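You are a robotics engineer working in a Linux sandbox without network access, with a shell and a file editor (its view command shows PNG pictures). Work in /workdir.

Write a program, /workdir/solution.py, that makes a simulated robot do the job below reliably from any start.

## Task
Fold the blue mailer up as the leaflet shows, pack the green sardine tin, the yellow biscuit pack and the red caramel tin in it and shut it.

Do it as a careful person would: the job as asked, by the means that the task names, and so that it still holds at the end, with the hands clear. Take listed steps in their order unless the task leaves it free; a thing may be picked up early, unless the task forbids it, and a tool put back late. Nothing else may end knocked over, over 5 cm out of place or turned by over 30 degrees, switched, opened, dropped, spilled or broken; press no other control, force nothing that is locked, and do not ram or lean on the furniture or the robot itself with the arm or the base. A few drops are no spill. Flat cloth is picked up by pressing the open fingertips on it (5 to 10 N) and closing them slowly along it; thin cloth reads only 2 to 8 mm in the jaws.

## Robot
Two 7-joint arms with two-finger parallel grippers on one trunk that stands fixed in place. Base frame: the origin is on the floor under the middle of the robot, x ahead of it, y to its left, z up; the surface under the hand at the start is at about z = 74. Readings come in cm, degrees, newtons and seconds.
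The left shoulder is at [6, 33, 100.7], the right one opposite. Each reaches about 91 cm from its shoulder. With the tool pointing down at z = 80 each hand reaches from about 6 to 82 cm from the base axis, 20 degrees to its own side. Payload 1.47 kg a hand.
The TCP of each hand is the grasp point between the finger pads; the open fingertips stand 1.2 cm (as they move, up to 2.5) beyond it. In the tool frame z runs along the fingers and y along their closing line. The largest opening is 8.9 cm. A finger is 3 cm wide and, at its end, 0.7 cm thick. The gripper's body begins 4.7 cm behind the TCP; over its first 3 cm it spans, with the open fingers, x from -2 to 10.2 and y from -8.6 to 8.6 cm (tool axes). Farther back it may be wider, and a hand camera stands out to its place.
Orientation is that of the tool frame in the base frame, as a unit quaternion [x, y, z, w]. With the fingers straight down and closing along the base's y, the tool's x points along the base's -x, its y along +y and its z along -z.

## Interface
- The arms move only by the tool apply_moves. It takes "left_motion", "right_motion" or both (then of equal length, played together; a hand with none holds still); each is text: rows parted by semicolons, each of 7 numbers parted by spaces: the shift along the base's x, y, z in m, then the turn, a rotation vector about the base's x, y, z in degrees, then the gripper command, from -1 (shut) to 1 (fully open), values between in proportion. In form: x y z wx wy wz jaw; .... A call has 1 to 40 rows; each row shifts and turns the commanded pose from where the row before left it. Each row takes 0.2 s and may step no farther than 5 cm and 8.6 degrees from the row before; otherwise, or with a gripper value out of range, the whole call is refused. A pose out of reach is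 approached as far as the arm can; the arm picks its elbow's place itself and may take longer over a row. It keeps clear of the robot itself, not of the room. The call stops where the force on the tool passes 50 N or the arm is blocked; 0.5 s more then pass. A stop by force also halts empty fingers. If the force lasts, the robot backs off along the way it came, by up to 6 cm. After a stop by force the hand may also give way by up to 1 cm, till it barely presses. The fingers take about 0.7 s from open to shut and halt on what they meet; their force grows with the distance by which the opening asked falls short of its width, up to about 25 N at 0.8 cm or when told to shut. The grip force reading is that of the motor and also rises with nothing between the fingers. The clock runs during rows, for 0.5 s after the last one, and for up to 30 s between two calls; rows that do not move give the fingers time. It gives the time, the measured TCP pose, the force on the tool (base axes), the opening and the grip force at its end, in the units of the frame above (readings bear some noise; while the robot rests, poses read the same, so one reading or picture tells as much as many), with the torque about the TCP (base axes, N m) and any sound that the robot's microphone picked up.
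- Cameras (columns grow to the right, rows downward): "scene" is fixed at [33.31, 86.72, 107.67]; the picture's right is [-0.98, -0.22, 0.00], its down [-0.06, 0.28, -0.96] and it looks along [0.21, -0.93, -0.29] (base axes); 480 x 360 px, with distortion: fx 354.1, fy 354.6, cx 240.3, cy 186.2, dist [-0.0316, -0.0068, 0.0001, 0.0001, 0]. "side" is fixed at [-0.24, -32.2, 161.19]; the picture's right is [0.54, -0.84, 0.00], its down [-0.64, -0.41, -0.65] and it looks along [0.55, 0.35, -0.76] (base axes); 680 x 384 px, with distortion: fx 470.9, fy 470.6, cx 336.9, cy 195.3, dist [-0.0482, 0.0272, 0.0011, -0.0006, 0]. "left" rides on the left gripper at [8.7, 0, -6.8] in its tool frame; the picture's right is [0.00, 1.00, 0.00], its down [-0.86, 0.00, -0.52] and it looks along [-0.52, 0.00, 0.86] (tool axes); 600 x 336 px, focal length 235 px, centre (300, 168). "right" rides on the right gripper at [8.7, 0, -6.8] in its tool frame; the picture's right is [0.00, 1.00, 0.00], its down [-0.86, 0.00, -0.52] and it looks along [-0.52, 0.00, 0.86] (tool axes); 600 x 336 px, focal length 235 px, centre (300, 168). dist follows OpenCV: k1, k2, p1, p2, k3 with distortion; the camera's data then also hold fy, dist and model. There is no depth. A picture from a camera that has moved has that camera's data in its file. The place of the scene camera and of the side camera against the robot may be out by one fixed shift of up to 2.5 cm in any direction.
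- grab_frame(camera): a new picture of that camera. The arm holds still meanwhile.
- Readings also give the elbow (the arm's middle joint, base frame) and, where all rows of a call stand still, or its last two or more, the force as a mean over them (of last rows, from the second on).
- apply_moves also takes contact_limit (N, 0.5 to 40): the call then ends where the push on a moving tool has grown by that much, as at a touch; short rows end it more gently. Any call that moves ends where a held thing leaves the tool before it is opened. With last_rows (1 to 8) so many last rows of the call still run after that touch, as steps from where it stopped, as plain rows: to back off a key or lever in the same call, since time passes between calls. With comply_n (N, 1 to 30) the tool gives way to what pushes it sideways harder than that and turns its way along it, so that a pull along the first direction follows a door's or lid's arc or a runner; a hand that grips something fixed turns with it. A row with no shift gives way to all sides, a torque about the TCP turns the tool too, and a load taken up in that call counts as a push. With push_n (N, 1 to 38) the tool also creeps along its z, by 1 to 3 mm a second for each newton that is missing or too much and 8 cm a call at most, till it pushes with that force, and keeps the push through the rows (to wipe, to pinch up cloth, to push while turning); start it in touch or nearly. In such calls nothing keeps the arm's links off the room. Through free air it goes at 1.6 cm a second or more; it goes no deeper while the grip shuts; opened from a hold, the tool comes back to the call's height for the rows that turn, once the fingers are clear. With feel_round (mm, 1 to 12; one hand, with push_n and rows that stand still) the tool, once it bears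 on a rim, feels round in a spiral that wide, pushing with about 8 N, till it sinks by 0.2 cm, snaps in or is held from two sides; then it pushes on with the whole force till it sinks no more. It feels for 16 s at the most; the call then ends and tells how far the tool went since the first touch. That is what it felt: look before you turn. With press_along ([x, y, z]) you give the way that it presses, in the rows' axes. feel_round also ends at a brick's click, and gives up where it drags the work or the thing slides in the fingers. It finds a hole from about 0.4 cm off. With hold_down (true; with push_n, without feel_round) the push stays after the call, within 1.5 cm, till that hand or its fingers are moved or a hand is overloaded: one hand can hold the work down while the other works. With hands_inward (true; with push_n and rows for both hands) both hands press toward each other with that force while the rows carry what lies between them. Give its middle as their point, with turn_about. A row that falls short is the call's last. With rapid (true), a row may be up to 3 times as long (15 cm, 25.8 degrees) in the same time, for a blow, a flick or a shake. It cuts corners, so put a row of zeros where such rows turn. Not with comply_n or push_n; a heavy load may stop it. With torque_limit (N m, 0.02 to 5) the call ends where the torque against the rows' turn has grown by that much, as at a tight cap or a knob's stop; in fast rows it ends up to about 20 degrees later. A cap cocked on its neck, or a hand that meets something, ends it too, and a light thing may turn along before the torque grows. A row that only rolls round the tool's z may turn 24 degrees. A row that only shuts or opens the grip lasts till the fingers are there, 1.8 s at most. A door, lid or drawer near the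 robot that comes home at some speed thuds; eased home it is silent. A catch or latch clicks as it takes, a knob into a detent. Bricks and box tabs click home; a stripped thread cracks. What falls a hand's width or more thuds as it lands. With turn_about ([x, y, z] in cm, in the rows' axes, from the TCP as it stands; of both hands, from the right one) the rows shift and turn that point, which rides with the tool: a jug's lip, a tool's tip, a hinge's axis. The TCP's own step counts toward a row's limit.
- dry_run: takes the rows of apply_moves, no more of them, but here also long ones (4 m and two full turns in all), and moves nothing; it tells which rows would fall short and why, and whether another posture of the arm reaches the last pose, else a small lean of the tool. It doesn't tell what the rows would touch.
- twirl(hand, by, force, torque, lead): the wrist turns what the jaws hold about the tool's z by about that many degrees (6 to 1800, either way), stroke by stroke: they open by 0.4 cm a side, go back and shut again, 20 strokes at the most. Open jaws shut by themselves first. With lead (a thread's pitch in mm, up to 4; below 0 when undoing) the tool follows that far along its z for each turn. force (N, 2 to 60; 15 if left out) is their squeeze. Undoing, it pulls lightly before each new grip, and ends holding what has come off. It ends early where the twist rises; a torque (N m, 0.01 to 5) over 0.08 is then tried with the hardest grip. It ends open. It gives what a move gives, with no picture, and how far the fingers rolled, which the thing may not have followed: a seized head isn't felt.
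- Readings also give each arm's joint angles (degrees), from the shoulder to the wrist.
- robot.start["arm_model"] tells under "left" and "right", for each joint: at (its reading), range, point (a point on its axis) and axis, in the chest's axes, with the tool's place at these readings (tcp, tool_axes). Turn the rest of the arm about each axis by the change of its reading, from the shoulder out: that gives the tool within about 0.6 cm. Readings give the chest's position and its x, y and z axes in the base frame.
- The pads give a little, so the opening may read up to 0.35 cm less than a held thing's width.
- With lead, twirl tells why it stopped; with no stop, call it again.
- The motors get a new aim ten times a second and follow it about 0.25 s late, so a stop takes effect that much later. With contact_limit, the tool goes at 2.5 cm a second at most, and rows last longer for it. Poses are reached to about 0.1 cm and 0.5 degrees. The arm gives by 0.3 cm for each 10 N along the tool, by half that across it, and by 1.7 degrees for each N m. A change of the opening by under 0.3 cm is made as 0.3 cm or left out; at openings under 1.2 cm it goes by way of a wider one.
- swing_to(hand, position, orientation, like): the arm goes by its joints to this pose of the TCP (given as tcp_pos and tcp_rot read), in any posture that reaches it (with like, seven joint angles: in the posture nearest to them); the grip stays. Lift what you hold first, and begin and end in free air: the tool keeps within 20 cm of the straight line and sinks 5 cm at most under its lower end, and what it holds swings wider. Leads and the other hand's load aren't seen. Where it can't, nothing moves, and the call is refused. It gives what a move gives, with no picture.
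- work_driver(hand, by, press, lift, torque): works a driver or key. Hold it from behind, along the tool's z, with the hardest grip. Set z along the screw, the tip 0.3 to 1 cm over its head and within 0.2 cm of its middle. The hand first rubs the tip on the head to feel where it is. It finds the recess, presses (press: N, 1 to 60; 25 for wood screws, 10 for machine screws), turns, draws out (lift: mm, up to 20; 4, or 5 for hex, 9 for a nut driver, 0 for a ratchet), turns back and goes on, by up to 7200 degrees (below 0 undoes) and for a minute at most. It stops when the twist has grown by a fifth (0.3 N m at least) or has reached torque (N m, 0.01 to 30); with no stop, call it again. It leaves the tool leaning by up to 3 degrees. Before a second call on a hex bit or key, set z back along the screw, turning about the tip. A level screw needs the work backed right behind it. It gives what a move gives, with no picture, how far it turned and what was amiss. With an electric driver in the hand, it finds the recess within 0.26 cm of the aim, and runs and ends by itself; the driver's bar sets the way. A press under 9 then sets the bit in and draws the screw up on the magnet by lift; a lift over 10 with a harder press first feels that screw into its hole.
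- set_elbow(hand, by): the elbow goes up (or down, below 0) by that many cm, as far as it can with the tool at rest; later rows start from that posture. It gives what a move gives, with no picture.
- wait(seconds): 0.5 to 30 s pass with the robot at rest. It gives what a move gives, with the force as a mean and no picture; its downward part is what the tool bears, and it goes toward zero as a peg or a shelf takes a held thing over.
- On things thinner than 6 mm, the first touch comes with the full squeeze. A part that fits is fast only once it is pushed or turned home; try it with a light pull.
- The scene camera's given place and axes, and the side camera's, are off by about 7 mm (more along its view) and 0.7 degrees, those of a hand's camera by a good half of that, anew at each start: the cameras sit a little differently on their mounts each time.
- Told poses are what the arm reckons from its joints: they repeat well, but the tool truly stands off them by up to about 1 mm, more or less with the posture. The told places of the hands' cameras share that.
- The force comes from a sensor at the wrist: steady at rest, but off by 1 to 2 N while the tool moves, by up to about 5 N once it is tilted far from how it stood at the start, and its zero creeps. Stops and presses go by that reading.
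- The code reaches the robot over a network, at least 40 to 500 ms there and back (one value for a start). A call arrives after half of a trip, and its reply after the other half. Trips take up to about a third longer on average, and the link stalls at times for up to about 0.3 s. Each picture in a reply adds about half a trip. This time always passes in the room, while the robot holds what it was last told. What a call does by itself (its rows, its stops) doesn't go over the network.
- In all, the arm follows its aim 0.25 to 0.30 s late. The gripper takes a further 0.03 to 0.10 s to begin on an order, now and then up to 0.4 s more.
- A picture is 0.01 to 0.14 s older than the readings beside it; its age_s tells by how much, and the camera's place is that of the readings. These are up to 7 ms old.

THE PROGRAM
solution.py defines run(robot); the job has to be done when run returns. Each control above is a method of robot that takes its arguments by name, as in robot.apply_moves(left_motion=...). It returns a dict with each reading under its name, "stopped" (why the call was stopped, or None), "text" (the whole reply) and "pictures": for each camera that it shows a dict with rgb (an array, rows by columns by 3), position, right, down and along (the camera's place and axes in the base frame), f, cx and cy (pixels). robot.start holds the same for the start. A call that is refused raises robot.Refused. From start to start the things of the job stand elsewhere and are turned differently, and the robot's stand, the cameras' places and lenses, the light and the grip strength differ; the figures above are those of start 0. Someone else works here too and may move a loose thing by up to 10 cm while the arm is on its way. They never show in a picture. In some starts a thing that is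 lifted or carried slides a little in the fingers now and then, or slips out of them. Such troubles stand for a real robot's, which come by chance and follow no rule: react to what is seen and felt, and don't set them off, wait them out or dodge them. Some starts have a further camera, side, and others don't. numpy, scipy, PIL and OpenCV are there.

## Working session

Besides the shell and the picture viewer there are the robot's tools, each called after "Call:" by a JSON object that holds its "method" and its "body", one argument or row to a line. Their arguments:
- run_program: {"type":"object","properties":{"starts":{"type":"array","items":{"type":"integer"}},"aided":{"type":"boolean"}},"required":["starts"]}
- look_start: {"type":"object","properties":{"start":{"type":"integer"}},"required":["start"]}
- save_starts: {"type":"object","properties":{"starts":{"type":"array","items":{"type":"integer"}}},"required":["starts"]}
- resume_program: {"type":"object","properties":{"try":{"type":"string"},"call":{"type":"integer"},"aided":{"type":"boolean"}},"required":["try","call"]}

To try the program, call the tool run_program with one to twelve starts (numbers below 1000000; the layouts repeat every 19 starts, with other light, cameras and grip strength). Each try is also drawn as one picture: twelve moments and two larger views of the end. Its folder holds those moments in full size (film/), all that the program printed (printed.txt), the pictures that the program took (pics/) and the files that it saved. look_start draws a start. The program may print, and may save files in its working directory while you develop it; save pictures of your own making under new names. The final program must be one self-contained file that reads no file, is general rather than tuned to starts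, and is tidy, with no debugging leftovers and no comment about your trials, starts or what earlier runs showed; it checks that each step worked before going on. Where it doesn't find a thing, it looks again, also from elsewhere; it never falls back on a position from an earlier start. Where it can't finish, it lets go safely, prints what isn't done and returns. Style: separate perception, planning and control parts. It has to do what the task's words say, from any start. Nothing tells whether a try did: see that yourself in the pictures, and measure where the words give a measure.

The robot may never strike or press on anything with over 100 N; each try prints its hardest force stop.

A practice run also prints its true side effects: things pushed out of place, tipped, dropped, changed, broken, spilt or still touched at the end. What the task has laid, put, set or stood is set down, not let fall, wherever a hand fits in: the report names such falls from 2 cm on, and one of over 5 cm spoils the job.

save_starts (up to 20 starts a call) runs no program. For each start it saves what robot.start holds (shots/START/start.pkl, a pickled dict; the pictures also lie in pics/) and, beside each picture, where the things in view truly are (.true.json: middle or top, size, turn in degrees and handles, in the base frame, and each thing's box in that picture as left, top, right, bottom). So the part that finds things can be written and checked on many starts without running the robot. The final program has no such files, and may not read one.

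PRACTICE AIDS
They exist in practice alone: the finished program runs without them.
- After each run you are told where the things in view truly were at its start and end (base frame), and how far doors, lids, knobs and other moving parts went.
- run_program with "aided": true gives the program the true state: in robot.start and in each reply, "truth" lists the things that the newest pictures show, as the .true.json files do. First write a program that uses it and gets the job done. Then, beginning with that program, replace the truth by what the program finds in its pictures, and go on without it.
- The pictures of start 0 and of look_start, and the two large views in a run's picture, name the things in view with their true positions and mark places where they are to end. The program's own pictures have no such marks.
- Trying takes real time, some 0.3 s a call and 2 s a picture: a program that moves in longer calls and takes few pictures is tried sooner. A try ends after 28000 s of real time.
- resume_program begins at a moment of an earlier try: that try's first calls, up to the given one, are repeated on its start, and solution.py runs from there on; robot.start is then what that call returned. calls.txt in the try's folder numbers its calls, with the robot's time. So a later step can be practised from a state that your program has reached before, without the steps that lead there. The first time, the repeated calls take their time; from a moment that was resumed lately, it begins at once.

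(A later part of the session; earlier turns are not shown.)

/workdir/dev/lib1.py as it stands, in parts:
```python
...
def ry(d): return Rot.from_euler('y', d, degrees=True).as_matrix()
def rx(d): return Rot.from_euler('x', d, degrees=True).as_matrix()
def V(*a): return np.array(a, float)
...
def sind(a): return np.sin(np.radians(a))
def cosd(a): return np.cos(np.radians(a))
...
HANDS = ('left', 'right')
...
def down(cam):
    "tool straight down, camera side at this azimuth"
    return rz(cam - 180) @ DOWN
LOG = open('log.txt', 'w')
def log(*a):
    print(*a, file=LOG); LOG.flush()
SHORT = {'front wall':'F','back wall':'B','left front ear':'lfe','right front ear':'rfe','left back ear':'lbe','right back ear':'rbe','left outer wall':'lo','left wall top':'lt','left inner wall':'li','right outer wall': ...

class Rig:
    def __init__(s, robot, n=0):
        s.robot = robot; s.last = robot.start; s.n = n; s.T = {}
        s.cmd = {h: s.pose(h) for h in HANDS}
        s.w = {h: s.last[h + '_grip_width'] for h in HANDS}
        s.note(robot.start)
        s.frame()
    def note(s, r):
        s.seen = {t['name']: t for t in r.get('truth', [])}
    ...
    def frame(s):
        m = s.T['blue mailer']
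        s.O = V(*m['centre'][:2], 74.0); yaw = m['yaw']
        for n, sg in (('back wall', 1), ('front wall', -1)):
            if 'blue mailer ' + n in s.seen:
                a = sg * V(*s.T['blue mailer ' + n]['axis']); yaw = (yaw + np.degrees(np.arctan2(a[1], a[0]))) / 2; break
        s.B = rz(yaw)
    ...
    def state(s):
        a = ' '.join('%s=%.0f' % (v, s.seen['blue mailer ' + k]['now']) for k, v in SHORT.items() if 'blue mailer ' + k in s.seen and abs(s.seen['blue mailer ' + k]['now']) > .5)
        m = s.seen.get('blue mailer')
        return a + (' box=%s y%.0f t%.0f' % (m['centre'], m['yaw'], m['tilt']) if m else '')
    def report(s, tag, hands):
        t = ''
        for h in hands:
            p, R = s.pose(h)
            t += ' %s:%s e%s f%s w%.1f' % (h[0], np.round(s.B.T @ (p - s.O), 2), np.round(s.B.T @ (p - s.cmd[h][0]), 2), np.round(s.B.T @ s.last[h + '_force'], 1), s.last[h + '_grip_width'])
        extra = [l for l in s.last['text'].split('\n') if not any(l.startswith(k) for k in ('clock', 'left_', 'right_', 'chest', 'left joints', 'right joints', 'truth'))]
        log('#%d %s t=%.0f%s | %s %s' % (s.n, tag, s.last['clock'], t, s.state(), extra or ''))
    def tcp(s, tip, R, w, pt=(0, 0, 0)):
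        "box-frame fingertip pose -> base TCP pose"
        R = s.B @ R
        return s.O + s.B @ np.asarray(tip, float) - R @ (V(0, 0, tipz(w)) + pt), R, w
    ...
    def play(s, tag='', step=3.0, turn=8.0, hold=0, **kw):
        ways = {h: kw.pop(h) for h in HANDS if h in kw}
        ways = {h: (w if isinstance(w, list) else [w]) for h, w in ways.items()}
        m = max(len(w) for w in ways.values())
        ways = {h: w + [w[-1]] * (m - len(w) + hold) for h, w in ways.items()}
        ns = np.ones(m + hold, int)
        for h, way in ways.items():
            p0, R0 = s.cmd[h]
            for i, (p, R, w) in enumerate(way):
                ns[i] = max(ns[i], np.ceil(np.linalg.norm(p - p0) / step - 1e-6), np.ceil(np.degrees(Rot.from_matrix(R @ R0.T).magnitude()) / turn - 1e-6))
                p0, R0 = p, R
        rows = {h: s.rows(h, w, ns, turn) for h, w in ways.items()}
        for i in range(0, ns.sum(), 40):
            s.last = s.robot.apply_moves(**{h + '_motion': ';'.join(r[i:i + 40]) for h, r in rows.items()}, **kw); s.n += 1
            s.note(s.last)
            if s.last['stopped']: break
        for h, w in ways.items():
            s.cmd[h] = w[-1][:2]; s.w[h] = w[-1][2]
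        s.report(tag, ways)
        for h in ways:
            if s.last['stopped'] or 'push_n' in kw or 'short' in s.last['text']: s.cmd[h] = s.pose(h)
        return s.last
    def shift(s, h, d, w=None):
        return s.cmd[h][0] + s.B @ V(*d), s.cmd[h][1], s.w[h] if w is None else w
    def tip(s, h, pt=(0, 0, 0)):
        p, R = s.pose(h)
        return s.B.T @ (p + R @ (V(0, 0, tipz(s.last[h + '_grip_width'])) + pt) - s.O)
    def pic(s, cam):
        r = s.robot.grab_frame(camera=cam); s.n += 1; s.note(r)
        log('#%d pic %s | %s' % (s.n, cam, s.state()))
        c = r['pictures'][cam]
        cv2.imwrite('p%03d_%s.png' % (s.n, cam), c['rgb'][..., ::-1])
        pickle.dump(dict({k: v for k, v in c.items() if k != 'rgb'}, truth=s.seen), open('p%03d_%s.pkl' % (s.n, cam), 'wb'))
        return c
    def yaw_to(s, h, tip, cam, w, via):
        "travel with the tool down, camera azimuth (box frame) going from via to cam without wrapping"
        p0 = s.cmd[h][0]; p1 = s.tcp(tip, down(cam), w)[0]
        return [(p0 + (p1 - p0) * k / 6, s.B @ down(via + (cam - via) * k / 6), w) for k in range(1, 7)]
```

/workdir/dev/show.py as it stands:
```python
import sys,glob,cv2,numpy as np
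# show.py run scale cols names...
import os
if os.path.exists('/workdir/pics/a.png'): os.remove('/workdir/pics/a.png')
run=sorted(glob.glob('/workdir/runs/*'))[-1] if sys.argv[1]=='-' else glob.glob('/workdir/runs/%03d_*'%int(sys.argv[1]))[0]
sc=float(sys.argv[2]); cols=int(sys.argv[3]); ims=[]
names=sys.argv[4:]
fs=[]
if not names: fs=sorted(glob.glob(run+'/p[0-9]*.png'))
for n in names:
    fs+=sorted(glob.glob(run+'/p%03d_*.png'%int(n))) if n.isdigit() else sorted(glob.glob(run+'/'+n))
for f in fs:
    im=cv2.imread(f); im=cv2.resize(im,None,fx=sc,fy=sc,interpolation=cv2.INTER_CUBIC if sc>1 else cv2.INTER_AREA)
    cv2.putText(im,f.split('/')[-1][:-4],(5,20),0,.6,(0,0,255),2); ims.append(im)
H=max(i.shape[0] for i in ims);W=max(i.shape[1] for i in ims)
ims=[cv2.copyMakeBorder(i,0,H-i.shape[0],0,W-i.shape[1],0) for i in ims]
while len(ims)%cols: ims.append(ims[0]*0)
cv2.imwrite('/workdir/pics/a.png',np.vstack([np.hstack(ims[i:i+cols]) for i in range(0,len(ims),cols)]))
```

Call:
{"method": "resume_program", "body": {
  "try": "003_start13",
  "call": 5,
  "aided": true
}}

```text
start 13: the program ran to its end; ended at 36 s after 14 calls; force stops 0; side effects: gift mailer is still touched; picture: runs/004_start13/film.png
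truly, at the start (base frame, cm): blue mailer middle [39.9, 15.7, 74.1], turned -86.0 degrees; green sardine tin middle [55.2, -25.9, 76.0], turned 120.0 degrees; blue mailer inside top [40.3, 15.7, 74.3], turned -86.0 degrees; yellow biscuit pack middle [47.0, -30.7, 76.0], turned 120.0 degrees; red caramel tin middle [38.9, -35.3, 76.0], turned 120.0 degrees; blue mailer back wall middle [50.3, 16.4, 74.1], turned to -0.0 degrees (shut 90.0, open 0.0); blue mailer right back ear middle [51.1, 2.9, 74.1], turned to 0.0 degrees (shut 90.0, open 0.0); blue mailer right outer wall middle [40.9, 1.1, 74.1], turned to 0.0 degrees (shut 90.0, open 0.0); blue mailer front wall middle [29.5, 14.9, 74.1], turned to 0.0 degrees (shut 90.0, open 0.0); blue mailer right wall top middle [41.2, -3.0, 74.1], turned to 0.0 degrees (shut 90.0, open 0.0); blue mailer lid middle [60.5, 17.1, 74.1], turned to -0.0 degrees (shut 90.0, open 0.0); blue mailer left back ear middle [49.2, 29.8, 74.1], turned to 0.0 degrees (shut 90.0, open 0.0); blue mailer left outer wall middle [38.9, 30.2, 74.1], turned to 0.0 degrees (shut 90.0, open 0.0); goods board middle [46.5, -30.9, 74.5], turned 120.0 degrees; blue mailer right front ear middle [30.6, 1.5, 74.1], turned to -0.0 degrees (shut 90.0, open 0.0); blue mailer right lid wing middle [61.4, 4.6, 74.1], turned to 0.0 degrees (shut 90.0, open 0.0)
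truly, at the end (base frame, cm): blue mailer middle [40.2, 15.6, 74.1], turned -86.0 degrees; green sardine tin middle [55.2, -25.9, 76.0], turned 120.0 degrees; blue mailer inside top [40.6, 15.6, 74.3], turned -86.0 degrees; yellow biscuit pack middle [47.0, -30.7, 76.0], turned 120.0 degrees; red caramel tin middle [38.9, -35.3, 76.0], turned 120.0 degrees; blue mailer left outer wall middle [39.0, 30.1, 74.2], turned to 0.0 degrees (shut 90.0, open 0.0); blue mailer front wall middle [29.8, 14.8, 74.2], turned to 0.9 degrees (shut 90.0, open 0.0); blue mailer left wall top middle [38.7, 34.2, 74.2], turned to -0.0 degrees (shut 90.0, open 0.0); blue mailer right front ear middle [31.0, 1.3, 74.2], turned to 0.0 degrees (shut 90.0, open 0.0); blue mailer left back ear middle [49.4, 29.9, 74.2], turned to 0.0 degrees (shut 90.0, open 0.0); blue mailer left front ear middle [28.9, 28.3, 74.2], turned to 0.0 degrees (shut 90.0, open 0.0); blue mailer back wall middle [50.6, 16.4, 74.1], turned to 0.0 degrees (shut 90.0, open 0.0); blue mailer left inner wall middle [38.4, 38.2, 74.2], turned to -0.0 degrees (shut 90.0, open 0.0); blue mailer right outer wall middle [41.3, 1.0, 74.1], turned to -0.0 degrees (shut 90.0, open 0.0); blue mailer right wall top middle [41.6, -3.0, 74.1], turned to 0.0 degrees (shut 90.0, open 0.0); blue mailer left lid wing middle [59.8, 29.7, 74.2], turned to 0.0 degrees (shut 90.0, open 0.0)
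truly, parts that move: blue mailer back wall turns from 90 (shut) to 0 (open) degrees: -0 at the start, -0 to -0 on the way, 0 at the end; blue mailer right back ear turns from 90 (shut) to 0 (open) degrees: 0 at the start, 0 to 0 on the way, 0 at the end; blue mailer right outer wall turns from 90 (shut) to 0 (open) degrees: 0 at the start, 0 to 0 on the way, -0 at the end; blue mailer front wall turns from 90 (shut) to 0 (open) degrees: 0 at the start, 0 to 0.9 on the way, 0.9 at the end; blue mailer right wall top turns from 90 (shut) to 0 (open) degrees: 0 at the start, 0 to 0 on the way, 0 at the end; blue mailer lid turns from 90 (shut) to 0 (open) degrees: -0 at the start, -0 to -0 on the way, -0 at the end; blue mailer left back ear turns from 90 (shut) to 0 (open) degrees: 0 at the start, 0 to 0 on the way, 0 at the end; blue mailer left outer wall turns from 90 (shut) to 0 (open) degrees: 0 at the start, 0 to 0 on the way, 0 at the end
```

```bash
cd /workdir; ./L; python3 dev/show.py - 1 3
```

```text
#6 over t=15 r:[ 5.97 -10.74 1.84] e[-0.03 -0.03 0.06] f[ 0.2 -0.1 0.3] w8.9 | box=[40.0, 15.6, 74.1] y-86 t0 
[ 5.97624609 -15.02452464 0.16192856]
#7 edge t=17 r:[ 6.01 -9.76 1.76] e[ 0.01 -0.1 -0.02] f[ 1.5 -2.2 0. ] w8.9 | box=[40.0, 15.6, 74.1] y-86 t0 
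#8 edge t=19 r:[ 6.06 -9.67 1.75] e[ 0.06 -0.1 -0.03] f[ 1.8 -2.8 0.5] w8.9 | box=[40.1, 15.6, 74.1] y-86 t0 
#9 pic right | box=[40.1, 15.6, 74.1] y-86 t0
#10 arc4 t=20 r:[ 6. -9.51 2.34] e[0. 0.04 0.04] f[ 0.1 -0.3 -0.1] w8.9 | F=1 box=[40.2, 15.6, 74.1] y-86 t0 
#11 arc8 t=22 r:[ 5.98 -9.47 2.84] e[-0.02 0.02 0.02] f[-0. -0.1 0. ] w8.9 | F=1 box=[40.2, 15.6, 74.1] y-86 t0 
#12 pic right | F=1 box=[40.2, 15.6, 74.1] y-86 t0
#13 arc15 t=24 r:[ 6.01 -9.25 3.69] e[ 0.01 0.06 -0.03] f[ 0.2 -0.2 0.1] w8.9 | F=1 box=[40.2, 15.6, 74.1] y-86 t0 
#14 arc25 t=26 r:[ 5.99 -8.87 4.97] e[-0.01 -0. 0.02] f[ 0.2 -0.4 0.2] w8.9 | F=1 box=[40.2, 15.6, 74.1] y-86 t0 
#15 arc35 t=28 r:[ 5.96 -8.18 6.15] e[-0.04 0.03 0.07] f[0. 0. 0.1] w8.9 | F=1 box=[40.2, 15.6, 74.1] y-86 t0 
#16 pic right | F=1 box=[40.2, 15.6, 74.1] y-86 t0
#17 arc45 t=30 r:[ 5.98 -7.37 7.06] e[-0.02 0.01 -0.02] f[ 0.2 -0. -0.1] w8.9 | F=1 box=[40.2, 15.6, 74.1] y-86 t0 
#18 back t=32 r:[ 5.97 -11.31 7.14] e[-0.03 0.06 0.06] f[0.1 0.1 0.4] w8.9 | F=1 box=[40.2, 15.6, 74.1] y-86 t0 
#19 wait t=36 r:[ 5.98 -11.3 7.14] e[-0.02 0.07 0.06] f[0. 0.1 0.4] w8.9 | F=1 box=[40.2, 15.6, 74.1] y-86 t0 
42.05978202819824
```

View /workdir/pics/a.png

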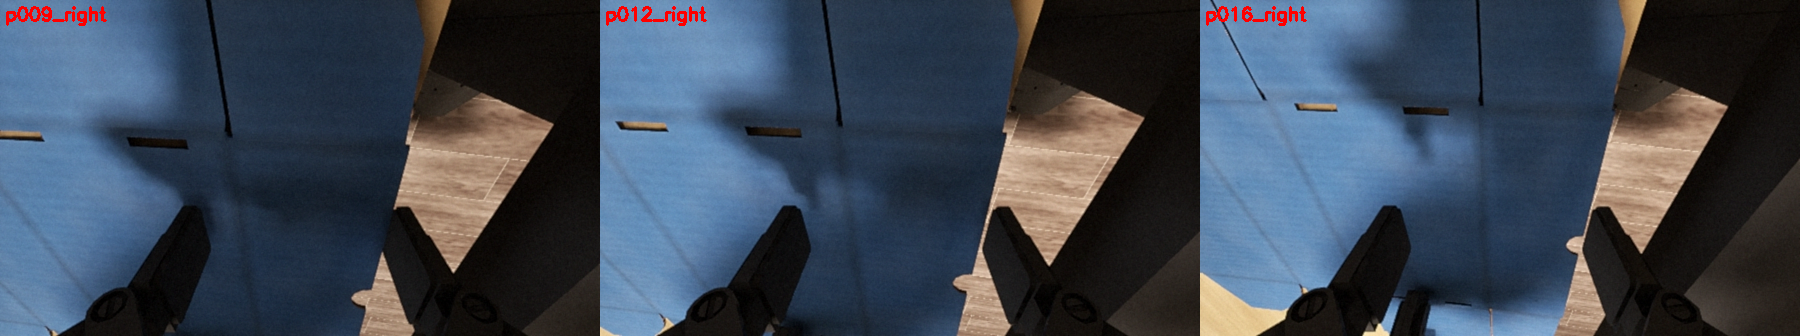

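```bash
cd /workdir; cat dev/lib1.py > solution.py; cat >> solution.py <<'E'

def run(robot):
    g = Rig(robot, 5); t0 = time.time()
    g.play('drag', left=g.shift('left', (0, -4, 0)), step=.4, push_n=15, hold_down=True, hold=2)
    g.frame()
    RR = rx(40) @ down(0)
    g.play('over', right=[g.tcp((3, -18, 6), RR, 0), g.tcp((3, -17, -1.5), RR, 0), g.tcp((3, -13.2, -2), RR, 0)], step=1)
    g.pic('right')
    def at(a, r=6.0, off=.8):
        return g.tcp((3, -6.65 - r * cosd(a) - off * sind(a), .15 + r * sind(a) - off * cosd(a)), RR, 0)
    for seq in ([0, 5, 10, 20, 30, 10], [30, 45, 60, 45, 30], [60, 75, 90, 75, 60, 45], [90, 105, 120, 105, 90, 75, 60]):
        for a in seq:
            g.play('arc%d' % a, right=at(a), step=.6, hold=3)
        g.play('wait', right=g.shift('right', (0, 0, 0)), hold=10)
    g.pic('right')
    g.play('wait', right=g.shift('right', (0, 0, 0)), hold=39)
    log(time.time() - t0)
E
```

```text
(no output)
```

Call:
{"method": "resume_program", "body": {
  "try": "003_start13",
  "call": 5,
  "aided": true
}}

```text
start 13: the program ran to its end; ended at 62 s after 33 calls; force stops 0; side effects: gift mailer is still touched; picture: runs/005_start13/film.png
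truly, at the start (base frame, cm): blue mailer middle [39.9, 15.7, 74.1], turned -86.0 degrees; green sardine tin middle [55.2, -25.9, 76.0], turned 120.0 degrees; blue mailer inside top [40.3, 15.7, 74.3], turned -86.0 degrees; yellow biscuit pack middle [47.0, -30.7, 76.0], turned 120.0 degrees; red caramel tin middle [38.9, -35.3, 76.0], turned 120.0 degrees; blue mailer back wall middle [50.3, 16.4, 74.1], turned to -0.0 degrees (shut 90.0, open 0.0); blue mailer right back ear middle [51.1, 2.9, 74.1], turned to 0.0 degrees (shut 90.0, open 0.0); blue mailer right outer wall middle [40.9, 1.1, 74.1], turned to 0.0 degrees (shut 90.0, open 0.0); blue mailer front wall middle [29.5, 14.9, 74.1], turned to 0.0 degrees (shut 90.0, open 0.0); blue mailer right wall top middle [41.2, -3.0, 74.1], turned to 0.0 degrees (shut 90.0, open 0.0); blue mailer lid middle [60.5, 17.1, 74.1], turned to -0.0 degrees (shut 90.0, open 0.0); blue mailer left back ear middle [49.2, 29.8, 74.1], turned to 0.0 degrees (shut 90.0, open 0.0); blue mailer left outer wall middle [38.9, 30.2, 74.1], turned to 0.0 degrees (shut 90.0, open 0.0); goods board middle [46.5, -30.9, 74.5], turned 120.0 degrees; blue mailer right front ear middle [30.6, 1.5, 74.1], turned to -0.0 degrees (shut 90.0, open 0.0); blue mailer right lid wing middle [61.4, 4.6, 74.1], turned to 0.0 degrees (shut 90.0, open 0.0)
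truly, at the end (base frame, cm): blue mailer middle [37.2, 15.1, 74.1], turned -84.0 degrees; green sardine tin middle [55.2, -25.9, 76.0], turned 120.0 degrees; blue mailer inside top [37.6, 15.2, 74.3], turned -84.0 degrees; yellow biscuit pack middle [47.0, -30.7, 76.0], turned 120.0 degrees; red caramel tin middle [38.9, -35.3, 76.0], turned 120.0 degrees; blue mailer left outer wall middle [35.6, 29.6, 74.1], turned to 0.0 degrees (shut 90.0, open 0.0); blue mailer front wall middle [26.9, 14.0, 74.2], turned to 0.0 degrees (shut 90.0, open 0.0); blue mailer left wall top middle [35.1, 33.7, 74.1], turned to 0.0 degrees (shut 90.0, open 0.0); blue mailer left front ear middle [25.5, 27.4, 74.2], turned to 0.0 degrees (shut 90.0, open 0.0); blue mailer left back ear middle [45.9, 29.7, 74.2], turned to 0.0 degrees (shut 90.0, open 0.0); blue mailer right front ear middle [28.5, 0.6, 74.2], turned to 0.0 degrees (shut 90.0, open 0.0); blue mailer left inner wall middle [34.7, 37.7, 74.2], turned to -0.0 degrees (shut 90.0, open 0.0); blue mailer back wall middle [47.6, 16.3, 74.1], turned to 0.0 degrees (shut 90.0, open 0.0); blue mailer right outer wall middle [38.8, 0.6, 74.1], turned to -0.0 degrees (shut 90.0, open 0.0); blue mailer left lid wing middle [56.4, 29.9, 74.2], turned to 0.0 degrees (shut 90.0, open 0.0); blue mailer right wall top middle [39.3, -3.4, 74.1], turned to 0.0 degrees (shut 90.0, open 0.0)
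truly, parts that move: blue mailer back wall turns from 90 (shut) to 0 (open) degrees: -0 at the start, -0 to -0 on the way, 0 at the end; blue mailer right back ear turns from 90 (shut) to 0 (open) degrees: 0 at the start, 0 to 0 on the way, 0 at the end; blue mailer right outer wall turns from 90 (shut) to 0 (open) degrees: 0 at the start, 0 to 0 on the way, -0 at the end; blue mailer front wall turns from 90 (shut) to 0 (open) degrees: 0 at the start, 0 to 0 on the way, 0 at the end; blue mailer right wall top turns from 90 (shut) to 0 (open) degrees: 0 at the start, 0 to 0 on the way, 0 at the end; blue mailer lid turns from 90 (shut) to 0 (open) degrees: -0 at the start, -0 to -0 on the way, -0 at the end; blue mailer left back ear turns from 90 (shut) to 0 (open) degrees: 0 at the start, 0 to 0 on the way, 0 at the end; blue mailer left outer wall turns from 90 (shut) to 0 (open) degrees: 0 at the start, 0 to 0 on the way, 0 at the end
```

```bash
cd /workdir; ./L; python3 dev/show.py - 1 3
```

```text
#6 drag t=16 l:[-8.64 -3.08 3.04] e[0.32 0.82 0. ] f[-0.5 7.2 17.1] w0.0 | box=[37.5, 15.1, 74.1] y-84 t0 
#7 over t=22 r:[ 2.97 -19.27 6.01] e[-0.03 -4.5 6.14] f[ 1. -0.2 0.5] w0.0 | box=[37.2, 15.1, 74.1] y-84 t0 ["right hand out of reach, approached as far as the arm can: row 18 (row 18: the arm would meet the robot's body; short by 0.9 cm and 0.0 degrees)"]
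#8 pic right | box=[37.2, 15.1, 74.1] y-84 t0
#9 arc0 t=22 r:[ 2.97 -19.27 6.01] e[-0.03 -5.05 4.79] f[0.9 0. 0.7] w0.0 | box=[37.2, 15.1, 74.1] y-84 t0 ["right hand out of reach, approached as far as the arm can: row 1 (row 1: the arm would meet the robot's body; short by 0.6 cm and 0.0 degrees)"]
#10 arc5 t=23 r:[ 2.97 -19.27 6.01] e[-0.03 -5.01 4.27] f[ 0.9 -0.1 0.5] w0.0 | box=[37.2, 15.1, 74.1] y-84 t0 ["right hand out of reach, approached as far as the arm can: row 1 (row 1: the arm would meet the robot's body; short by 0.6 cm and 0.0 degrees)"]
#11 arc10 t=24 r:[ 2.97 -19.27 6.01] e[-0.03 -5.01 3.74] f[ 1. -0.1 0.6] w0.0 | box=[37.2, 15.1, 74.1] y-84 t0 ["right hand out of reach, approached as far as the arm can: row 1 (row 1: the arm would meet the robot's body; short by 0.6 cm and 0.0 degrees)"]
#12 arc20 t=25 r:[ 2.97 -19.27 6.01] e[-0.03 -5.14 2.69] f[ 0.9 -0.1 0.6] w0.0 | box=[37.2, 15.1, 74.1] y-84 t0 ["right hand out of reach, approached as far as the arm can: row 1 (row 1: the arm would meet the robot's body; short by 0.6 cm and 0.0 degrees)"]
#13 arc30 t=26 r:[ 2.97 -19.27 6.01] e[-0.03 -5.46 1.69] f[ 1. -0.2 0.5] w0.0 | box=[37.2, 15.1, 74.1] y-84 t0 ["right hand out of reach, approached as far as the arm can: row 1 (row 1: the arm would meet the robot's body; short by 0.6 cm and 0.0 degrees)"]
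#14 arc10 t=26 r:[ 2.97 -19.27 6.01] e[-0.03 -5.01 3.74] f[ 0.9 -0.1 0.7] w0.0 | box=[37.2, 15.1, 74.1] y-84 t0 ["right hand out of reach, approached as far as the arm can: row 1 (row 1: the arm would meet the robot's body; short by 0.6 cm and 0.0 degrees)"]
#15 wait t=29 r:[ 2.97 -19.27 6.01] e[0. 0. 0.] f[ 0.9 -0.1 0.5] w0.0 | box=[37.2, 15.1, 74.1] y-84 t0 
#16 arc30 t=30 r:[ 2.97 -19.27 6.01] e[-0.03 -5.46 1.69] f[ 1. -0.2 0.4] w0.0 | box=[37.2, 15.1, 74.1] y-84 t0 ["right hand out of reach, approached as far as the arm can: row 1 (row 1: the arm would meet the robot's body; short by 0.6 cm and 0.0 degrees)"]
#17 arc45 t=32 r:[ 2.97 -18.2 5.93] e[-0.03 -5.18 0.24] f[ 0.8 -0.4 0.7] w0.0 | box=[37.2, 15.1, 74.1] y-84 t0 ["right hand out of reach, approached as far as the arm can: row 3 (row 3: the arm would meet the robot's body; short by 0.6 cm and 0.0 degrees)"]
#18 arc60 t=33 r:[ 2.97 -15.32 6.32] e[-0.03 -3.41 -0.49] f[ 1.2 -0.2 0.6] w0.0 | box=[37.2, 15.1, 74.1] y-84 t0 ["right hand out of reach, approached as far as the arm can: row 6 (row 6: the arm would meet the robot's body; short by 0.6 cm and 0.0 degrees)"]
#19 arc45 t=34 r:[ 2.99 -15.31 6.32] e[-0.01 -2.29 0.63] f[ 1.1 -0.2 0.7] w0.0 | box=[37.2, 15.1, 74.1] y-84 t0 ["right hand out of reach, approached as far as the arm can: row 1 (row 1: the arm would meet the robot's body; short by 0.6 cm and 0.0 degrees)"]
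#20 arc30 t=35 r:[ 2.99 -15.31 6.32] e[-0.01 -1.5 2. ] f[ 1.1 -0.2 0.7] w0.0 | box=[37.2, 15.1, 74.1] y-84 t0 ["right hand out of reach, approached as far as the arm can: row 1 (row 1: the arm would meet the robot's body; short by 0.5 cm and 0.0 degrees)"]
#21 wait t=38 r:[ 2.99 -15.31 6.32] e[0. 0. 0.] f[ 1.1 -0.2 0.6] w0.0 | box=[37.2, 15.1, 74.1] y-84 t0 
#22 arc60 t=39 r:[ 2.99 -15.31 6.32] e[-0.01 -3.4 -0.49] f[ 1.2 -0. 0.6] w0.0 | box=[37.2, 15.1, 74.1] y-84 t0 ["right hand out of reach, approached as far as the arm can: row 1 (row 1: the arm would meet the robot's body; short by 0.6 cm and 0.0 degrees)"]
#23 arc75 t=39 r:[ 2.99 -15.31 6.32] e[-0.01 -4.77 -1.28] f[ 1.1 -0. 0.7] w0.0 | box=[37.2, 15.1, 74.1] y-84 t0 ["right hand out of reach, approached as far as the arm can: row 1 (row 1: the arm would meet the robot's body; short by 0.6 cm and 0.0 degrees)"]
#24 arc90 t=40 r:[ 2.99 -15.31 6.32] e[-0.01 -6.29 -1.7 ] f[ 1. -0. 0.8] w0.0 | box=[37.2, 15.1, 74.1] y-84 t0 ["right hand out of reach, approached as far as the arm can: row 1 (row 1: the arm would meet the robot's body; short by 0.6 cm and 0.0 degrees)"]
#25 arc75 t=41 r:[ 2.99 -15.31 6.32] e[-0.01 -4.77 -1.28] f[ 1.1 -0.2 0.7] w0.0 | box=[37.2, 15.1, 74.1] y-84 t0 ["right hand out of reach, approached as far as the arm can: row 1 (row 1: the arm would meet the robot's body; short by 0.6 cm and 0.0 degrees)"]
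#26 arc60 t=42 r:[ 2.99 -15.31 6.32] e[-0.01 -3.4 -0.49] f[ 1.1 -0.1 0.7] w0.0 | box=[37.2, 15.1, 74.1] y-84 t0 ["right hand out of reach, approached as far as the arm can: row 1 (row 1: the arm would meet the robot's body; short by 0.6 cm and 0.0 degrees)"]
#27 arc45 t=43 r:[ 2.99 -15.31 6.32] e[-0.01 -2.29 0.63] f[ 1. -0.1 0.7] w0.0 | box=[37.2, 15.1, 74.1] y-84 t0 ["right hand out of reach, approached as far as the arm can: row 1 (row 1: the arm would meet the robot's body; short by 0.6 cm and 0.0 degrees)"]
#28 wait t=45 r:[ 2.99 -15.31 6.32] e[0. 0. 0.] f[ 1.2 -0.1 0.7] w0.0 | box=[37.2, 15.1, 74.1] y-84 t0 
#29 arc90 t=46 r:[ 2.99 -15.31 6.32] e[-0.01 -6.29 -1.7 ] f[ 1.1 -0.1 0.6] w0.0 | box=[37.2, 15.1, 74.1] y-84 t0 ["right hand out of reach, approached as far as the arm can: row 1 (row 1: the arm would meet the robot's body; short by 0.6 cm and 0.0 degrees)"]
#30 arc105 t=47 r:[ 2.99 -15.31 6.32] e[-0.01 -7.87 -1.7 ] f[ 0.9 -0.1 0.6] w0.0 | box=[37.2, 15.1, 74.1] y-84 t0 ["right hand out of reach, approached as far as the arm can: row 1 (row 1: the arm would meet the robot's body; short by 0.6 cm and 0.0 degrees)"]
#31 arc120 t=48 r:[ 2.99 -15.31 6.32] e[-0.01 -9.4 -1.29] f[ 1.1 -0.1 0.7] w0.0 | box=[37.2, 15.1, 74.1] y-84 t0 ["right hand out of reach, approached as far as the arm can: row 1 (row 1: the arm would meet the robot's body; short by 0.6 cm and 0.0 degrees)"]
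#32 arc105 t=48 r:[ 2.99 -15.31 6.32] e[-0.01 -7.87 -1.7 ] f[ 1.3 -0.1 0.7] w0.0 | box=[37.2, 15.1, 74.1] y-84 t0 ["right hand out of reach, approached as far as the arm can: row 1 (row 1: the arm would meet the robot's body; short by 0.6 cm and 0.0 degrees)"]
#33 arc90 t=49 r:[ 2.99 -15.31 6.32] e[-0.01 -6.29 -1.7 ] f[ 1.2 -0. 0.6] w0.0 | box=[37.2, 15.1, 74.1] y-84 t0 ["right hand out of reach, approached as far as the arm can: row 1 (row 1: the arm would meet the robot's body; short by 0.6 cm and 0.0 degrees)"]
#34 arc75 t=50 r:[ 2.99 -15.31 6.32] e[-0.01 -4.77 -1.28] f[ 1. -0.1 0.7] w0.0 | box=[37.2, 15.1, 74.1] y-84 t0 ["right hand out of reach, approached as far as the arm can: row 1 (row 1: the arm would meet the robot's body; short by 0.6 cm and 0.0 degrees)"]
#35 arc60 t=51 r:[ 2.99 -15.31 6.32] e[-0.01 -3.4 -0.49] f[ 1.2 -0. 0.6] w0.0 | box=[37.2, 15.1, 74.1] y-84 t0 ["right hand out of reach, approached as far as the arm can: row 1 (row 1: the arm would meet the robot's body; short by 0.6 cm and 0.0 degrees)"]
#36 wait t=54 r:[ 2.99 -15.31 6.32] e[0. 0. 0.] f[ 1.2 -0.1 0.6] w0.0 | box=[37.2, 15.1, 74.1] y-84 t0 
#37 pic right | box=[37.2, 15.1, 74.1] y-84 t0
#38 wait t=62 r:[ 2.99 -15.31 6.32] e[0. 0. 0.] f[ 1.4 -0.2 0.7] w0.0 | box=[37.2, 15.1, 74.1] y-84 t0 
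88.66001558303833
```

```bash
cd /workdir; python3 - <<'E'
s=open('dev/lib1.py').read()
s=s.replace("""        for h in ways:
            if s.last['stopped'] or""","""        if 'short by' in s.last['text'] and not s.lenient: raise SystemExit
        for h in ways:
            if s.last['stopped'] or""").replace("s.T = {}","s.T = {}; s.lenient = False")
s=s.replace("""    def tip(s, h""","""    def ang(s, k):
        return s.T['blue mailer ' + {v: k for k, v in SHORT.items()}[k]]['now']
    def tip(s, h""")
s=s.replace("raise SystemExit","raise Halt").replace("class Rig:","class Halt(Exception): pass\ndef run(robot):\n    try: main(robot)\n    except Halt: log('HALT')\n\nclass Rig:")
s=s.replace("' %s:%s e%s f%s w%.1f' % (h[0], np.round(s.B.T @ (p - s.O), 2), np.round(s.B.T @ (p - s.cmd[h][0]), 2), np.round(s.B.T @ s.last[h + '_force'], 1), s.last[h + '_grip_width'])","' %s:%s e%s f%s' % (h[0], fm(s.tip(h), 1), fm(s.B.T @ (p - s.cmd[h][0]), 2), fm(s.B.T @ s.last[h + '_force'], 1))")
s=s.replace("LOG = open","def fm(v, n=1): return '(' + ','.join(('%.*f' % (n, x)).replace('0.', '.') if abs(x) < 1 else '%.*f' % (n, x) for x in v) + ')'\nLOG = open")
s=s.replace("""        return a + (' box=%s y%.0f t%.0f' % (m['centre'], m['yaw'], m['tilt']) if m else '')""","""        b = ' box=%s y%.0f t%.0f' % (fm(m['centre']), m['yaw'], m['tilt']) if m else ''
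        old, s.oldb = getattr(s, 'oldb', ''), b
        return a + (b if b != old else '')""")
open('dev/lib1.py','w').write(s)
E
cat dev/lib1.py > solution.py; cat >> solution.py <<'E'

def main(robot):
    g = Rig(robot); t0 = time.time()
    g.play('up', left=g.yaw_to('left', (-3, 3, 10), 90 + 360, 8.87, 270), right=g.yaw_to('right', (10, -14, 15), 0, 8.87, 270))
    g.pic('side')
    RL = rx(-15) @ down(90)
    g.play('over', left=g.tcp((-2, 3, 1.5), RL, 8.87))
    g.play('touch', left=g.tcp((-2, 3, -1), RL, 8.87), contact_limit=4, step=.3)
    g.play('press', left=g.shift('left', (0, 0, 0)), hold=4, push_n=25, hold_down=True)
    g.frame()
    for name, RR, w, py, tz in [('pad', rx(4) @ down(0), 8.87, 4.435, 0), ('back', down(0), 0, -.7, 0), ('pad12', rx(12) @ down(0), 8.87, 4.435, 0)]:
        sg = -np.sign((RR @ V(0, 1, 0))[1]); pt = V(0, sg * py, 0)
        g.play(name, right=g.tcp((6, -15.2, 1.), RR, w, pt), hold=4)
        g.play('touch', right=g.tcp((6, -15.2, -1), RR, w, pt), contact_limit=3, step=.2)
        log(g.tip('right', pt))
        g.play('edge', right=g.shift('right', (0, 2.5, 0)), contact_limit=4, step=.15)
        log(g.tip('right', pt))
        g.play('load', right=g.shift('right', (0, .25, 0)), hold=3)
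        p0 = g.cmd['right'][0]
        for a in [3, 6, 12, 25]:
            g.play('arc%d' % a, right=(p0 + g.B @ V(0, 7.5 * (1 - cosd(a)), 7.5 * sind(a)), g.cmd['right'][1], w), step=.3, hold=2)
            if g.ang('F') < a / 3: break
        g.play('back', right=g.shift('right', (0, -1.5, 0)), step=.5, hold=2)
        if g.ang('F') > 5: break
    g.pic('right')
E
```

```text
(no output)
```

Call:
{"method": "run_program", "body": {
  "starts": [7],
  "aided": true
}}

```text
start 7: the program ran to its end; ended at 16 s after 6 calls; force stops 0; side effects: gift mailer is still touched; picture: runs/006_start7/film.png
truly, at the start (base frame, cm): blue mailer middle [53.8, 21.2, 74.1], turned -96.0 degrees; green sardine tin middle [47.0, -22.1, 76.0], turned -68.0 degrees; blue mailer inside top [54.2, 21.2, 74.3], turned -96.0 degrees; yellow biscuit pack middle [55.8, -18.5, 76.0], turned -68.0 degrees; red caramel tin middle [64.4, -15.0, 76.0], turned -68.0 degrees; blue mailer front wall middle [43.5, 22.4, 74.1], turned to 0.0 degrees (shut 90.0, open 0.0); blue mailer right front ear middle [42.2, 8.9, 74.1], turned to -0.0 degrees (shut 90.0, open 0.0); goods board middle [56.2, -18.3, 74.5], turned -68.0 degrees; blue mailer right outer wall middle [52.3, 6.7, 74.1], turned to 0.0 degrees (shut 90.0, open 0.0); blue mailer right wall top middle [51.8, 2.7, 74.1], turned to 0.0 degrees (shut 90.0, open 0.0); blue mailer right inner wall middle [51.4, -1.3, 74.1], turned to 0.0 degrees (shut 90.0, open 0.0); blue mailer left front ear middle [45.1, 35.8, 74.1], turned to -0.0 degrees (shut 90.0, open 0.0); blue mailer back wall middle [64.2, 20.1, 74.1], turned to -0.0 degrees (shut 90.0, open 0.0); blue mailer right back ear middle [62.6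, 6.7, 74.1], turned to 0.0 degrees (shut 90.0, open 0.0); blue mailer left outer wall middle [55.4, 35.8, 74.1], turned to 0.0 degrees (shut 90.0, open 0.0); blue mailer left wall top middle [55.8, 39.8, 74.1], turned to 0.0 degrees (shut 90.0, open 0.0)
truly, at the end (base frame, cm): blue mailer middle [53.9, 21.2, 74.1], turned -96.0 degrees; green sardine tin middle [47.0, -22.1, 76.0], turned -68.0 degrees; blue mailer inside top [54.3, 21.2, 74.3], turned -96.0 degrees; yellow biscuit pack middle [55.8, -18.5, 76.0], turned -68.0 degrees; red caramel tin middle [64.4, -15.0, 76.0], turned -68.0 degrees; blue mailer back wall middle [64.2, 20.1, 74.1], turned to 0.0 degrees (shut 90.0, open 0.0); blue mailer left outer wall middle [55.4, 35.7, 74.1], turned to 0.0 degrees (shut 90.0, open 0.0); blue mailer right front ear middle [42.2, 8.9, 74.2], turned to 0.0 degrees (shut 90.0, open 0.0); blue mailer left back ear middle [65.5, 33.6, 74.2], turned to 0.0 degrees (shut 90.0, open 0.0); blue mailer front wall middle [43.6, 22.3, 74.2], turned to 0.0 degrees (shut 90.0, open 0.0); blue mailer right outer wall middle [52.3, 6.7, 74.2], turned to 0.0 degrees (shut 90.0, open 0.0); blue mailer right back ear middle [62.6, 6.7, 74.2], turned to 0.0 degrees (shut 90.0, open 0.0); blue mailer left wall top middle [55.9, 39.8, 74.2], turned to -0.0 degrees (shut 90.0, open 0.0); blue mailer lid middle [74.4, 19.0, 74.1], turned to -0.0 degrees (shut 90.0, open 0.0); blue mailer left front ear middle [45.1, 35.8, 74.2], turned to 0.0 degrees (shut 90.0, open 0.0); blue mailer left lid wing middle [75.8, 31.5, 74.2], turned to 0.0 degrees (shut 90.0, open 0.0)
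truly, parts that move: blue mailer front wall turns from 90 (shut) to 0 (open) degrees: 0 at the start, 0 to 0 on the way, 0 at the end; blue mailer right front ear turns from 90 (shut) to 0 (open) degrees: -0 at the start, -0 to -0 on the way, 0 at the end; blue mailer right outer wall turns from 90 (shut) to 0 (open) degrees: 0 at the start, 0 to 0 on the way, 0 at the end; blue mailer right wall top turns from 90 (shut) to 0 (open) degrees: 0 at the start, 0 to 0 on the way, 0 at the end; blue mailer right inner wall turns from 90 (shut) to 0 (open) degrees: 0 at the start, 0 to 0 on the way, 0 at the end; blue mailer left front ear turns from 90 (shut) to 0 (open) degrees: -0 at the start, -0 to -0 on the way, 0 at the end; blue mailer back wall turns from 90 (shut) to 0 (open) degrees: -0 at the start, -0 to -0 on the way, 0 at the end; blue mailer right back ear turns from 90 (shut) to 0 (open) degrees: 0 at the start, 0 to 0 on the way, 0 at the end
```

```bash
cd /workdir; ./L
```

```text
#1 up t=8 l:(-2.9,3.0,10.1) e(.07,-.03,.10) f(-.3,-.2,-.3) r:(10.1,-13.8,15.0) e(.08,.15,-.01) f(-.4,.4,.2) | box=(53.8,21.2,74.1) y-96 t0 
#2 pic side | 
#3 over t=10 l:(-1.9,3.0,1.7) e(.07,-.03,.17) f(.2,-.5,.1) | 
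#4 touch t=12 l:(-1.9,3.0,.7) e(.10,-.00,1.68) f(-.4,-.1,.4) | box=(53.9,21.2,74.1) y-96 t0 ["stopped in row 6 (left hand): TOUCH"]
#5 press t=14 l:(-1.9,3.0,.6) e(-.02,.02,-.10) f(-.4,-9.9,29.8) | 
#6 pad t=16 r:(9.0,-13.1,11.2) e(3.00,-2.27,9.86) f(-.3,-.2,.1) | ['right hand out of reach, approached as far as the arm can: row 2 (row 2: the arm would meet the other arm; short by 1.8 cm and 1.0 degrees)']
HALT
```

```bash
cd /workdir; cat dev/lib1.py > solution.py; cat >> solution.py <<'E'

def main(robot):
    g = Rig(robot); t0 = time.time()
    g.play('up', left=g.yaw_to('left', (-14, 2, 15), 360, 8.87, 270), right=g.yaw_to('right', (14, -12, 15), 0, 8.87, 270))
    g.pic('side')
    RL = ry(-35) @ down(0)
    g.play('over', left=g.tcp((-6, 1.5, 2), RL, 8.87))
    g.play('touch', left=g.tcp((-6, 1.5, -1), RL, 8.87), contact_limit=4, step=.3)
    g.play('press', left=g.shift('left', (0, 0, -.4)), hold=3)
    g.frame()
    for name, RR, w, py, tz in [('pad', rx(4) @ down(0), 8.87, 4.435, 0), ('back', down(0), 0, -.7, 0), ('pad12', rx(12) @ down(0), 8.87, 4.435, 0)]:
        sg = -np.sign((RR @ V(0, 1, 0))[1]); pt = V(0, sg * py, 0)
        g.play(name, right=g.tcp((6, -15.2, 1.), RR, w, pt), hold=4)
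        g.play('touch', right=g.tcp((6, -15.2, -1), RR, w, pt), contact_limit=3, step=.2)
        log(g.tip('right', pt))
        g.play('edge', right=g.shift('right', (0, 2.5, 0)), contact_limit=4, step=.15)
        log(g.tip('right', pt))
        g.play('load', right=g.shift('right', (0, .25, 0)), hold=3)
        p0 = g.cmd['right'][0]
        for a in [3, 6, 12, 25]:
            g.play('arc%d' % a, right=(p0 + g.B @ V(0, 7.5 * (1 - cosd(a)), 7.5 * sind(a)), g.cmd['right'][1], w), step=.3, hold=2)
            if g.ang('F') < a / 3: break
        g.play('back', right=g.shift('right', (0, -1.5, 0)), step=.5, hold=2)
        if g.ang('F') > 5: break
    g.pic('right')
E
```

```text
(no output)
```

Call:
{"method": "run_program", "body": {
  "starts": [7],
  "aided": true
}}

```text
start 7: the program ran to its end; ended at 61 s after 24 calls; force stops 0; side effects: gift mailer is still touched; picture: runs/007_start7/film.png
truly, at the start (base frame, cm): blue mailer middle [53.8, 21.2, 74.1], turned -96.0 degrees; green sardine tin middle [47.0, -22.1, 76.0], turned -68.0 degrees; blue mailer inside top [54.2, 21.2, 74.3], turned -96.0 degrees; yellow biscuit pack middle [55.8, -18.5, 76.0], turned -68.0 degrees; red caramel tin middle [64.4, -15.0, 76.0], turned -68.0 degrees; blue mailer front wall middle [43.5, 22.4, 74.1], turned to 0.0 degrees (shut 90.0, open 0.0); blue mailer right front ear middle [42.2, 8.9, 74.1], turned to -0.0 degrees (shut 90.0, open 0.0); goods board middle [56.2, -18.3, 74.5], turned -68.0 degrees; blue mailer right outer wall middle [52.3, 6.7, 74.1], turned to 0.0 degrees (shut 90.0, open 0.0); blue mailer right wall top middle [51.8, 2.7, 74.1], turned to 0.0 degrees (shut 90.0, open 0.0); blue mailer right inner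 wall middle [51.4, -1.3, 74.1], turned to 0.0 degrees (shut 90.0, open 0.0); blue mailer left front ear middle [45.1, 35.8, 74.1], turned to -0.0 degrees (shut 90.0, open 0.0); blue mailer back wall middle [64.2, 20.1, 74.1], turned to -0.0 degrees (shut 90.0, open 0.0); blue mailer right back ear middle [62.6, 6.7, 74.1], turned to 0.0 degrees (shut 90.0, open 0.0); blue mailer left outer wall middle [55.4, 35.8, 74.1], turned to 0.0 degrees (shut 90.0, open 0.0); blue mailer left wall top middle [55.8, 39.8, 74.1], turned to 0.0 degrees (shut 90.0, open 0.0)
truly, at the end (base frame, cm): blue mailer middle [55.4, 21.4, 74.1], turned -94.0 degrees; green sardine tin middle [47.0, -22.1, 76.0], turned -68.0 degrees; blue mailer inside top [55.8, 21.3, 74.3], turned -94.0 degrees; yellow biscuit pack middle [55.8, -18.5, 76.0], turned -68.0 degrees; red caramel tin middle [64.4, -15.0, 76.0], turned -68.0 degrees; blue mailer front wall middle [45.0, 22.1, 74.2], turned to 0.0 degrees (shut 90.0, open 0.0); blue mailer right front ear middle [44.2, 8.6, 74.2], turned to 0.0 degrees (shut 90.0, open 0.0); blue mailer left outer wall middle [56.3, 35.9, 74.2], turned to 0.0 degrees (shut 90.0, open 0.0); blue mailer back wall middle [65.8, 20.7, 74.1], turned to -0.0 degrees (shut 90.0, open 0.0); blue mailer left wall top middle [56.6, 40.0, 74.2], turned to -0.0 degrees (shut 90.0, open 0.0); blue mailer left back ear middle [66.5, 34.2, 74.2], turned to 0.0 degrees (shut 90.0, open 0.0); blue mailer left front ear middle [46.0, 35.5, 74.2], turned to 0.0 degrees (shut 90.0, open 0.0); blue mailer right outer wall middle [54.4, 6.8, 74.1], turned to -0.0 degrees (shut 90.0, open 0.0); blue mailer left inner wall middle [56.9, 44.0, 74.1], turned to 0.0 degrees (shut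 90.0, open 0.0); blue mailer right wall top middle [54.1, 2.7, 74.1], turned to 0.0 degrees (shut 90.0, open 0.0); blue mailer right inner wall middle [53.8, -1.3, 74.1], turned to -0.0 degrees (shut 90.0, open 0.0)
truly, parts that move: blue mailer front wall turns from 90 (shut) to 0 (open) degrees: 0 at the start, 0 to 0.1 on the way, 0 at the end; blue mailer right front ear turns from 90 (shut) to 0 (open) degrees: -0 at the start, -0 to -0 on the way, 0 at the end; blue mailer right outer wall turns from 90 (shut) to 0 (open) degrees: 0 at the start, 0 to 0 on the way, -0 at the end; blue mailer right wall top turns from 90 (shut) to 0 (open) degrees: 0 at the start, 0 to 0 on the way, 0 at the end; blue mailer right inner wall turns from 90 (shut) to 0 (open) degrees: 0 at the start, 0 to 0 on the way, -0 at the end; blue mailer left front ear turns from 90 (shut) to 0 (open) degrees: -0 at the start, -0 to -0 on the way, 0 at the end; blue mailer back wall turns from 90 (shut) to 0 (open) degrees: -0 at the start, -0 to -0 on the way, -0 at the end; blue mailer right back ear turns from 90 (shut) to 0 (open) degrees: 0 at the start, 0 to 0 on the way, 0 at the end
```

```bash
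cd /workdir; ./L
```

```text
#1 up t=8 l:(-14.0,1.9,15.1) e(-.02,-.14,.10) f(-.2,-.3,-.1) r:(13.8,-11.9,15.0) e(-.17,.06,.02) f(-.1,-.5,.1) | box=(53.8,21.2,74.1) y-96 t0 
#2 pic side | 
#3 over t=12 l:(-6.0,1.4,2.2) e(-.02,-.10,.15) f(-.1,-.1,-.2) | 
#4 touch t=14 l:(-6.1,1.5,1.1) e(-.07,.00,2.15) f(-.1,-.2,.8) | ["stopped in row 5 (left hand): TOUCH"]
#5 press t=16 l:(-6.1,1.5,1.1) e(.01,-.01,.38) f(-.2,-1.7,7.7) | 
#6 pad t=19 r:(5.8,-10.8,1.3) e(-.16,.01,.01) f(.1,-.1,.1) | 
#7 touch t=21 r:(5.9,-10.7,.2) e(-.12,.06,.88) f(-.1,.3,.6) | ["stopped in row 8 (right hand): TOUCH"]
[ 5.88641513 -15.14409828 -0.10169997]
#8 edge t=25 r:(5.9,-8.1,.2) e(.04,.08,.02) f(.7,-.8,.1) | box=(55.1,21.3,74.1) y-94 t0 
[ 5.92941143 -12.56453411 -0.08169997]
#9 load t=27 r:(6.0,-7.9,.2) e(.08,.02,.04) f(-.1,-.6,.3) | box=(55.3,21.4,74.2) y-94 t0 
#10 arc3 t=29 r:(5.9,-7.8,.6) e(.04,.11,.04) f(.1,.0,-.1) | box=(55.4,21.4,74.1) y-94 t0 
#11 back t=31 r:(5.9,-9.4,.5) e(.06,.08,-.06) f(-.2,-.2,.4) | 
#12 back t=33 r:(6.1,-15.8,1.0) e(.08,.10,-.01) f(-.1,.2,.0) | 
#13 touch t=36 r:(6.1,-15.8,-.1) e(.06,.07,.86) f(.1,.1,.7) | ["stopped in row 8 (right hand): TOUCH"]
[ 6.05809517 -15.12386518 -0.13387728]
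#14 edge t=40 r:(6.1,-13.2,-.1) e(.08,.08,.00) f(.1,-.4,.6) | 
[ 6.14085976 -12.54000179 -0.13387728]
#15 load t=42 r:(6.1,-13.0,-.1) e(.07,.04,-.01) f(-.0,.2,.4) | 
#16 arc3 t=44 r:(6.1,-13.0,.3) e(.09,.09,-.00) f(.2,-.1,.3) | 
#17 back t=45 r:(6.1,-14.5,.2) e(.09,.05,-.06) f(-.0,.2,.2) | 
#18 pad12 t=48 r:(6.1,-10.8,1.9) e(.12,.05,-.02) f(.2,-.2,.4) | 
#19 touch t=50 r:(6.1,-10.8,.9) e(.06,.07,.95) f(-.0,.2,1.2) | ["stopped in row 7 (right hand): TOUCH"]
[ 6.0523218 -15.13506643 -0.02908562]
#20 edge t=54 r:(6.1,-8.2,.9) e(.07,.08,.03) f(.0,-.1,.5) | 
[ 6.12514432e+00 -1.25522778e+01 9.14384653e-04]
#21 load t=56 r:(6.1,-8.0,.9) e(.08,.05,.02) f(.1,-.1,.2) | 
#22 arc3 t=58 r:(6.1,-7.9,1.3) e(.05,.11,.06) f(.1,.0,-.2) | 
#23 back t=60 r:(6.2,-9.4,1.3) e(.09,.13,.04) f(.0,-.1,.1) | 
#24 pic right | 
```

```bash
cd /workdir; python3 - <<'E'
s=open('dev/lib1.py').read()
s=s.replace("""        extra = [""","""        for h in HANDS:
            if h not in hands and np.linalg.norm(s.last[h + '_force']) > 2: t += ' %s:f%s' % (h[0], fm(s.B.T @ s.last[h + '_force'], 0))
        extra = [""")
open('dev/lib1.py','w').write(s)
E
cat dev/lib1.py > solution.py; cat >> solution.py <<'E'

def main(robot):
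    g = Rig(robot, 4); t0 = time.time()
    g.play('press', left=g.shift('left', (0, 0, 0)), hold=4, push_n=25, hold_down=True, press_along=[0, 0, -1])
    for name, RR, w, py, tz in [('pad', rx(4) @ down(0), 8.87, 4.435, 0), ('back', down(0), 0, -.7, 0), ('pad12', rx(12) @ down(0), 8.87, 4.435, 0)]:
        g.frame()
        sg = -np.sign((RR @ V(0, 1, 0))[1]); pt = V(0, sg * py, 0)
        g.play(name, right=g.tcp((6, -15.0, .7), RR, w, pt), hold=4)
        g.play('touch', right=g.tcp((6, -15.0, -1), RR, w, pt), contact_limit=3, step=.2)
        g.play('edge', right=g.shift('right', (0, 1.5, 0)), contact_limit=3, step=.15)
        log(g.tip('right', pt))
        g.play('load', right=g.shift('right', (0, .25, 0)), hold=3)
        p0 = g.cmd['right'][0]
        for a in [3, 6, 12, 25]:
            g.play('arc%d' % a, right=(p0 + g.B @ V(0, 7.5 * (1 - cosd(a)), 7.5 * sind(a)), g.cmd['right'][1], w), step=.3, hold=2)
            if g.ang('F') < a / 3: break
        g.play('back', right=g.shift('right', (0, -1.5, 0)), step=.5, hold=2)
        if g.ang('F') > 5: break
    g.pic('right')
E
```

```text
(no output)
```

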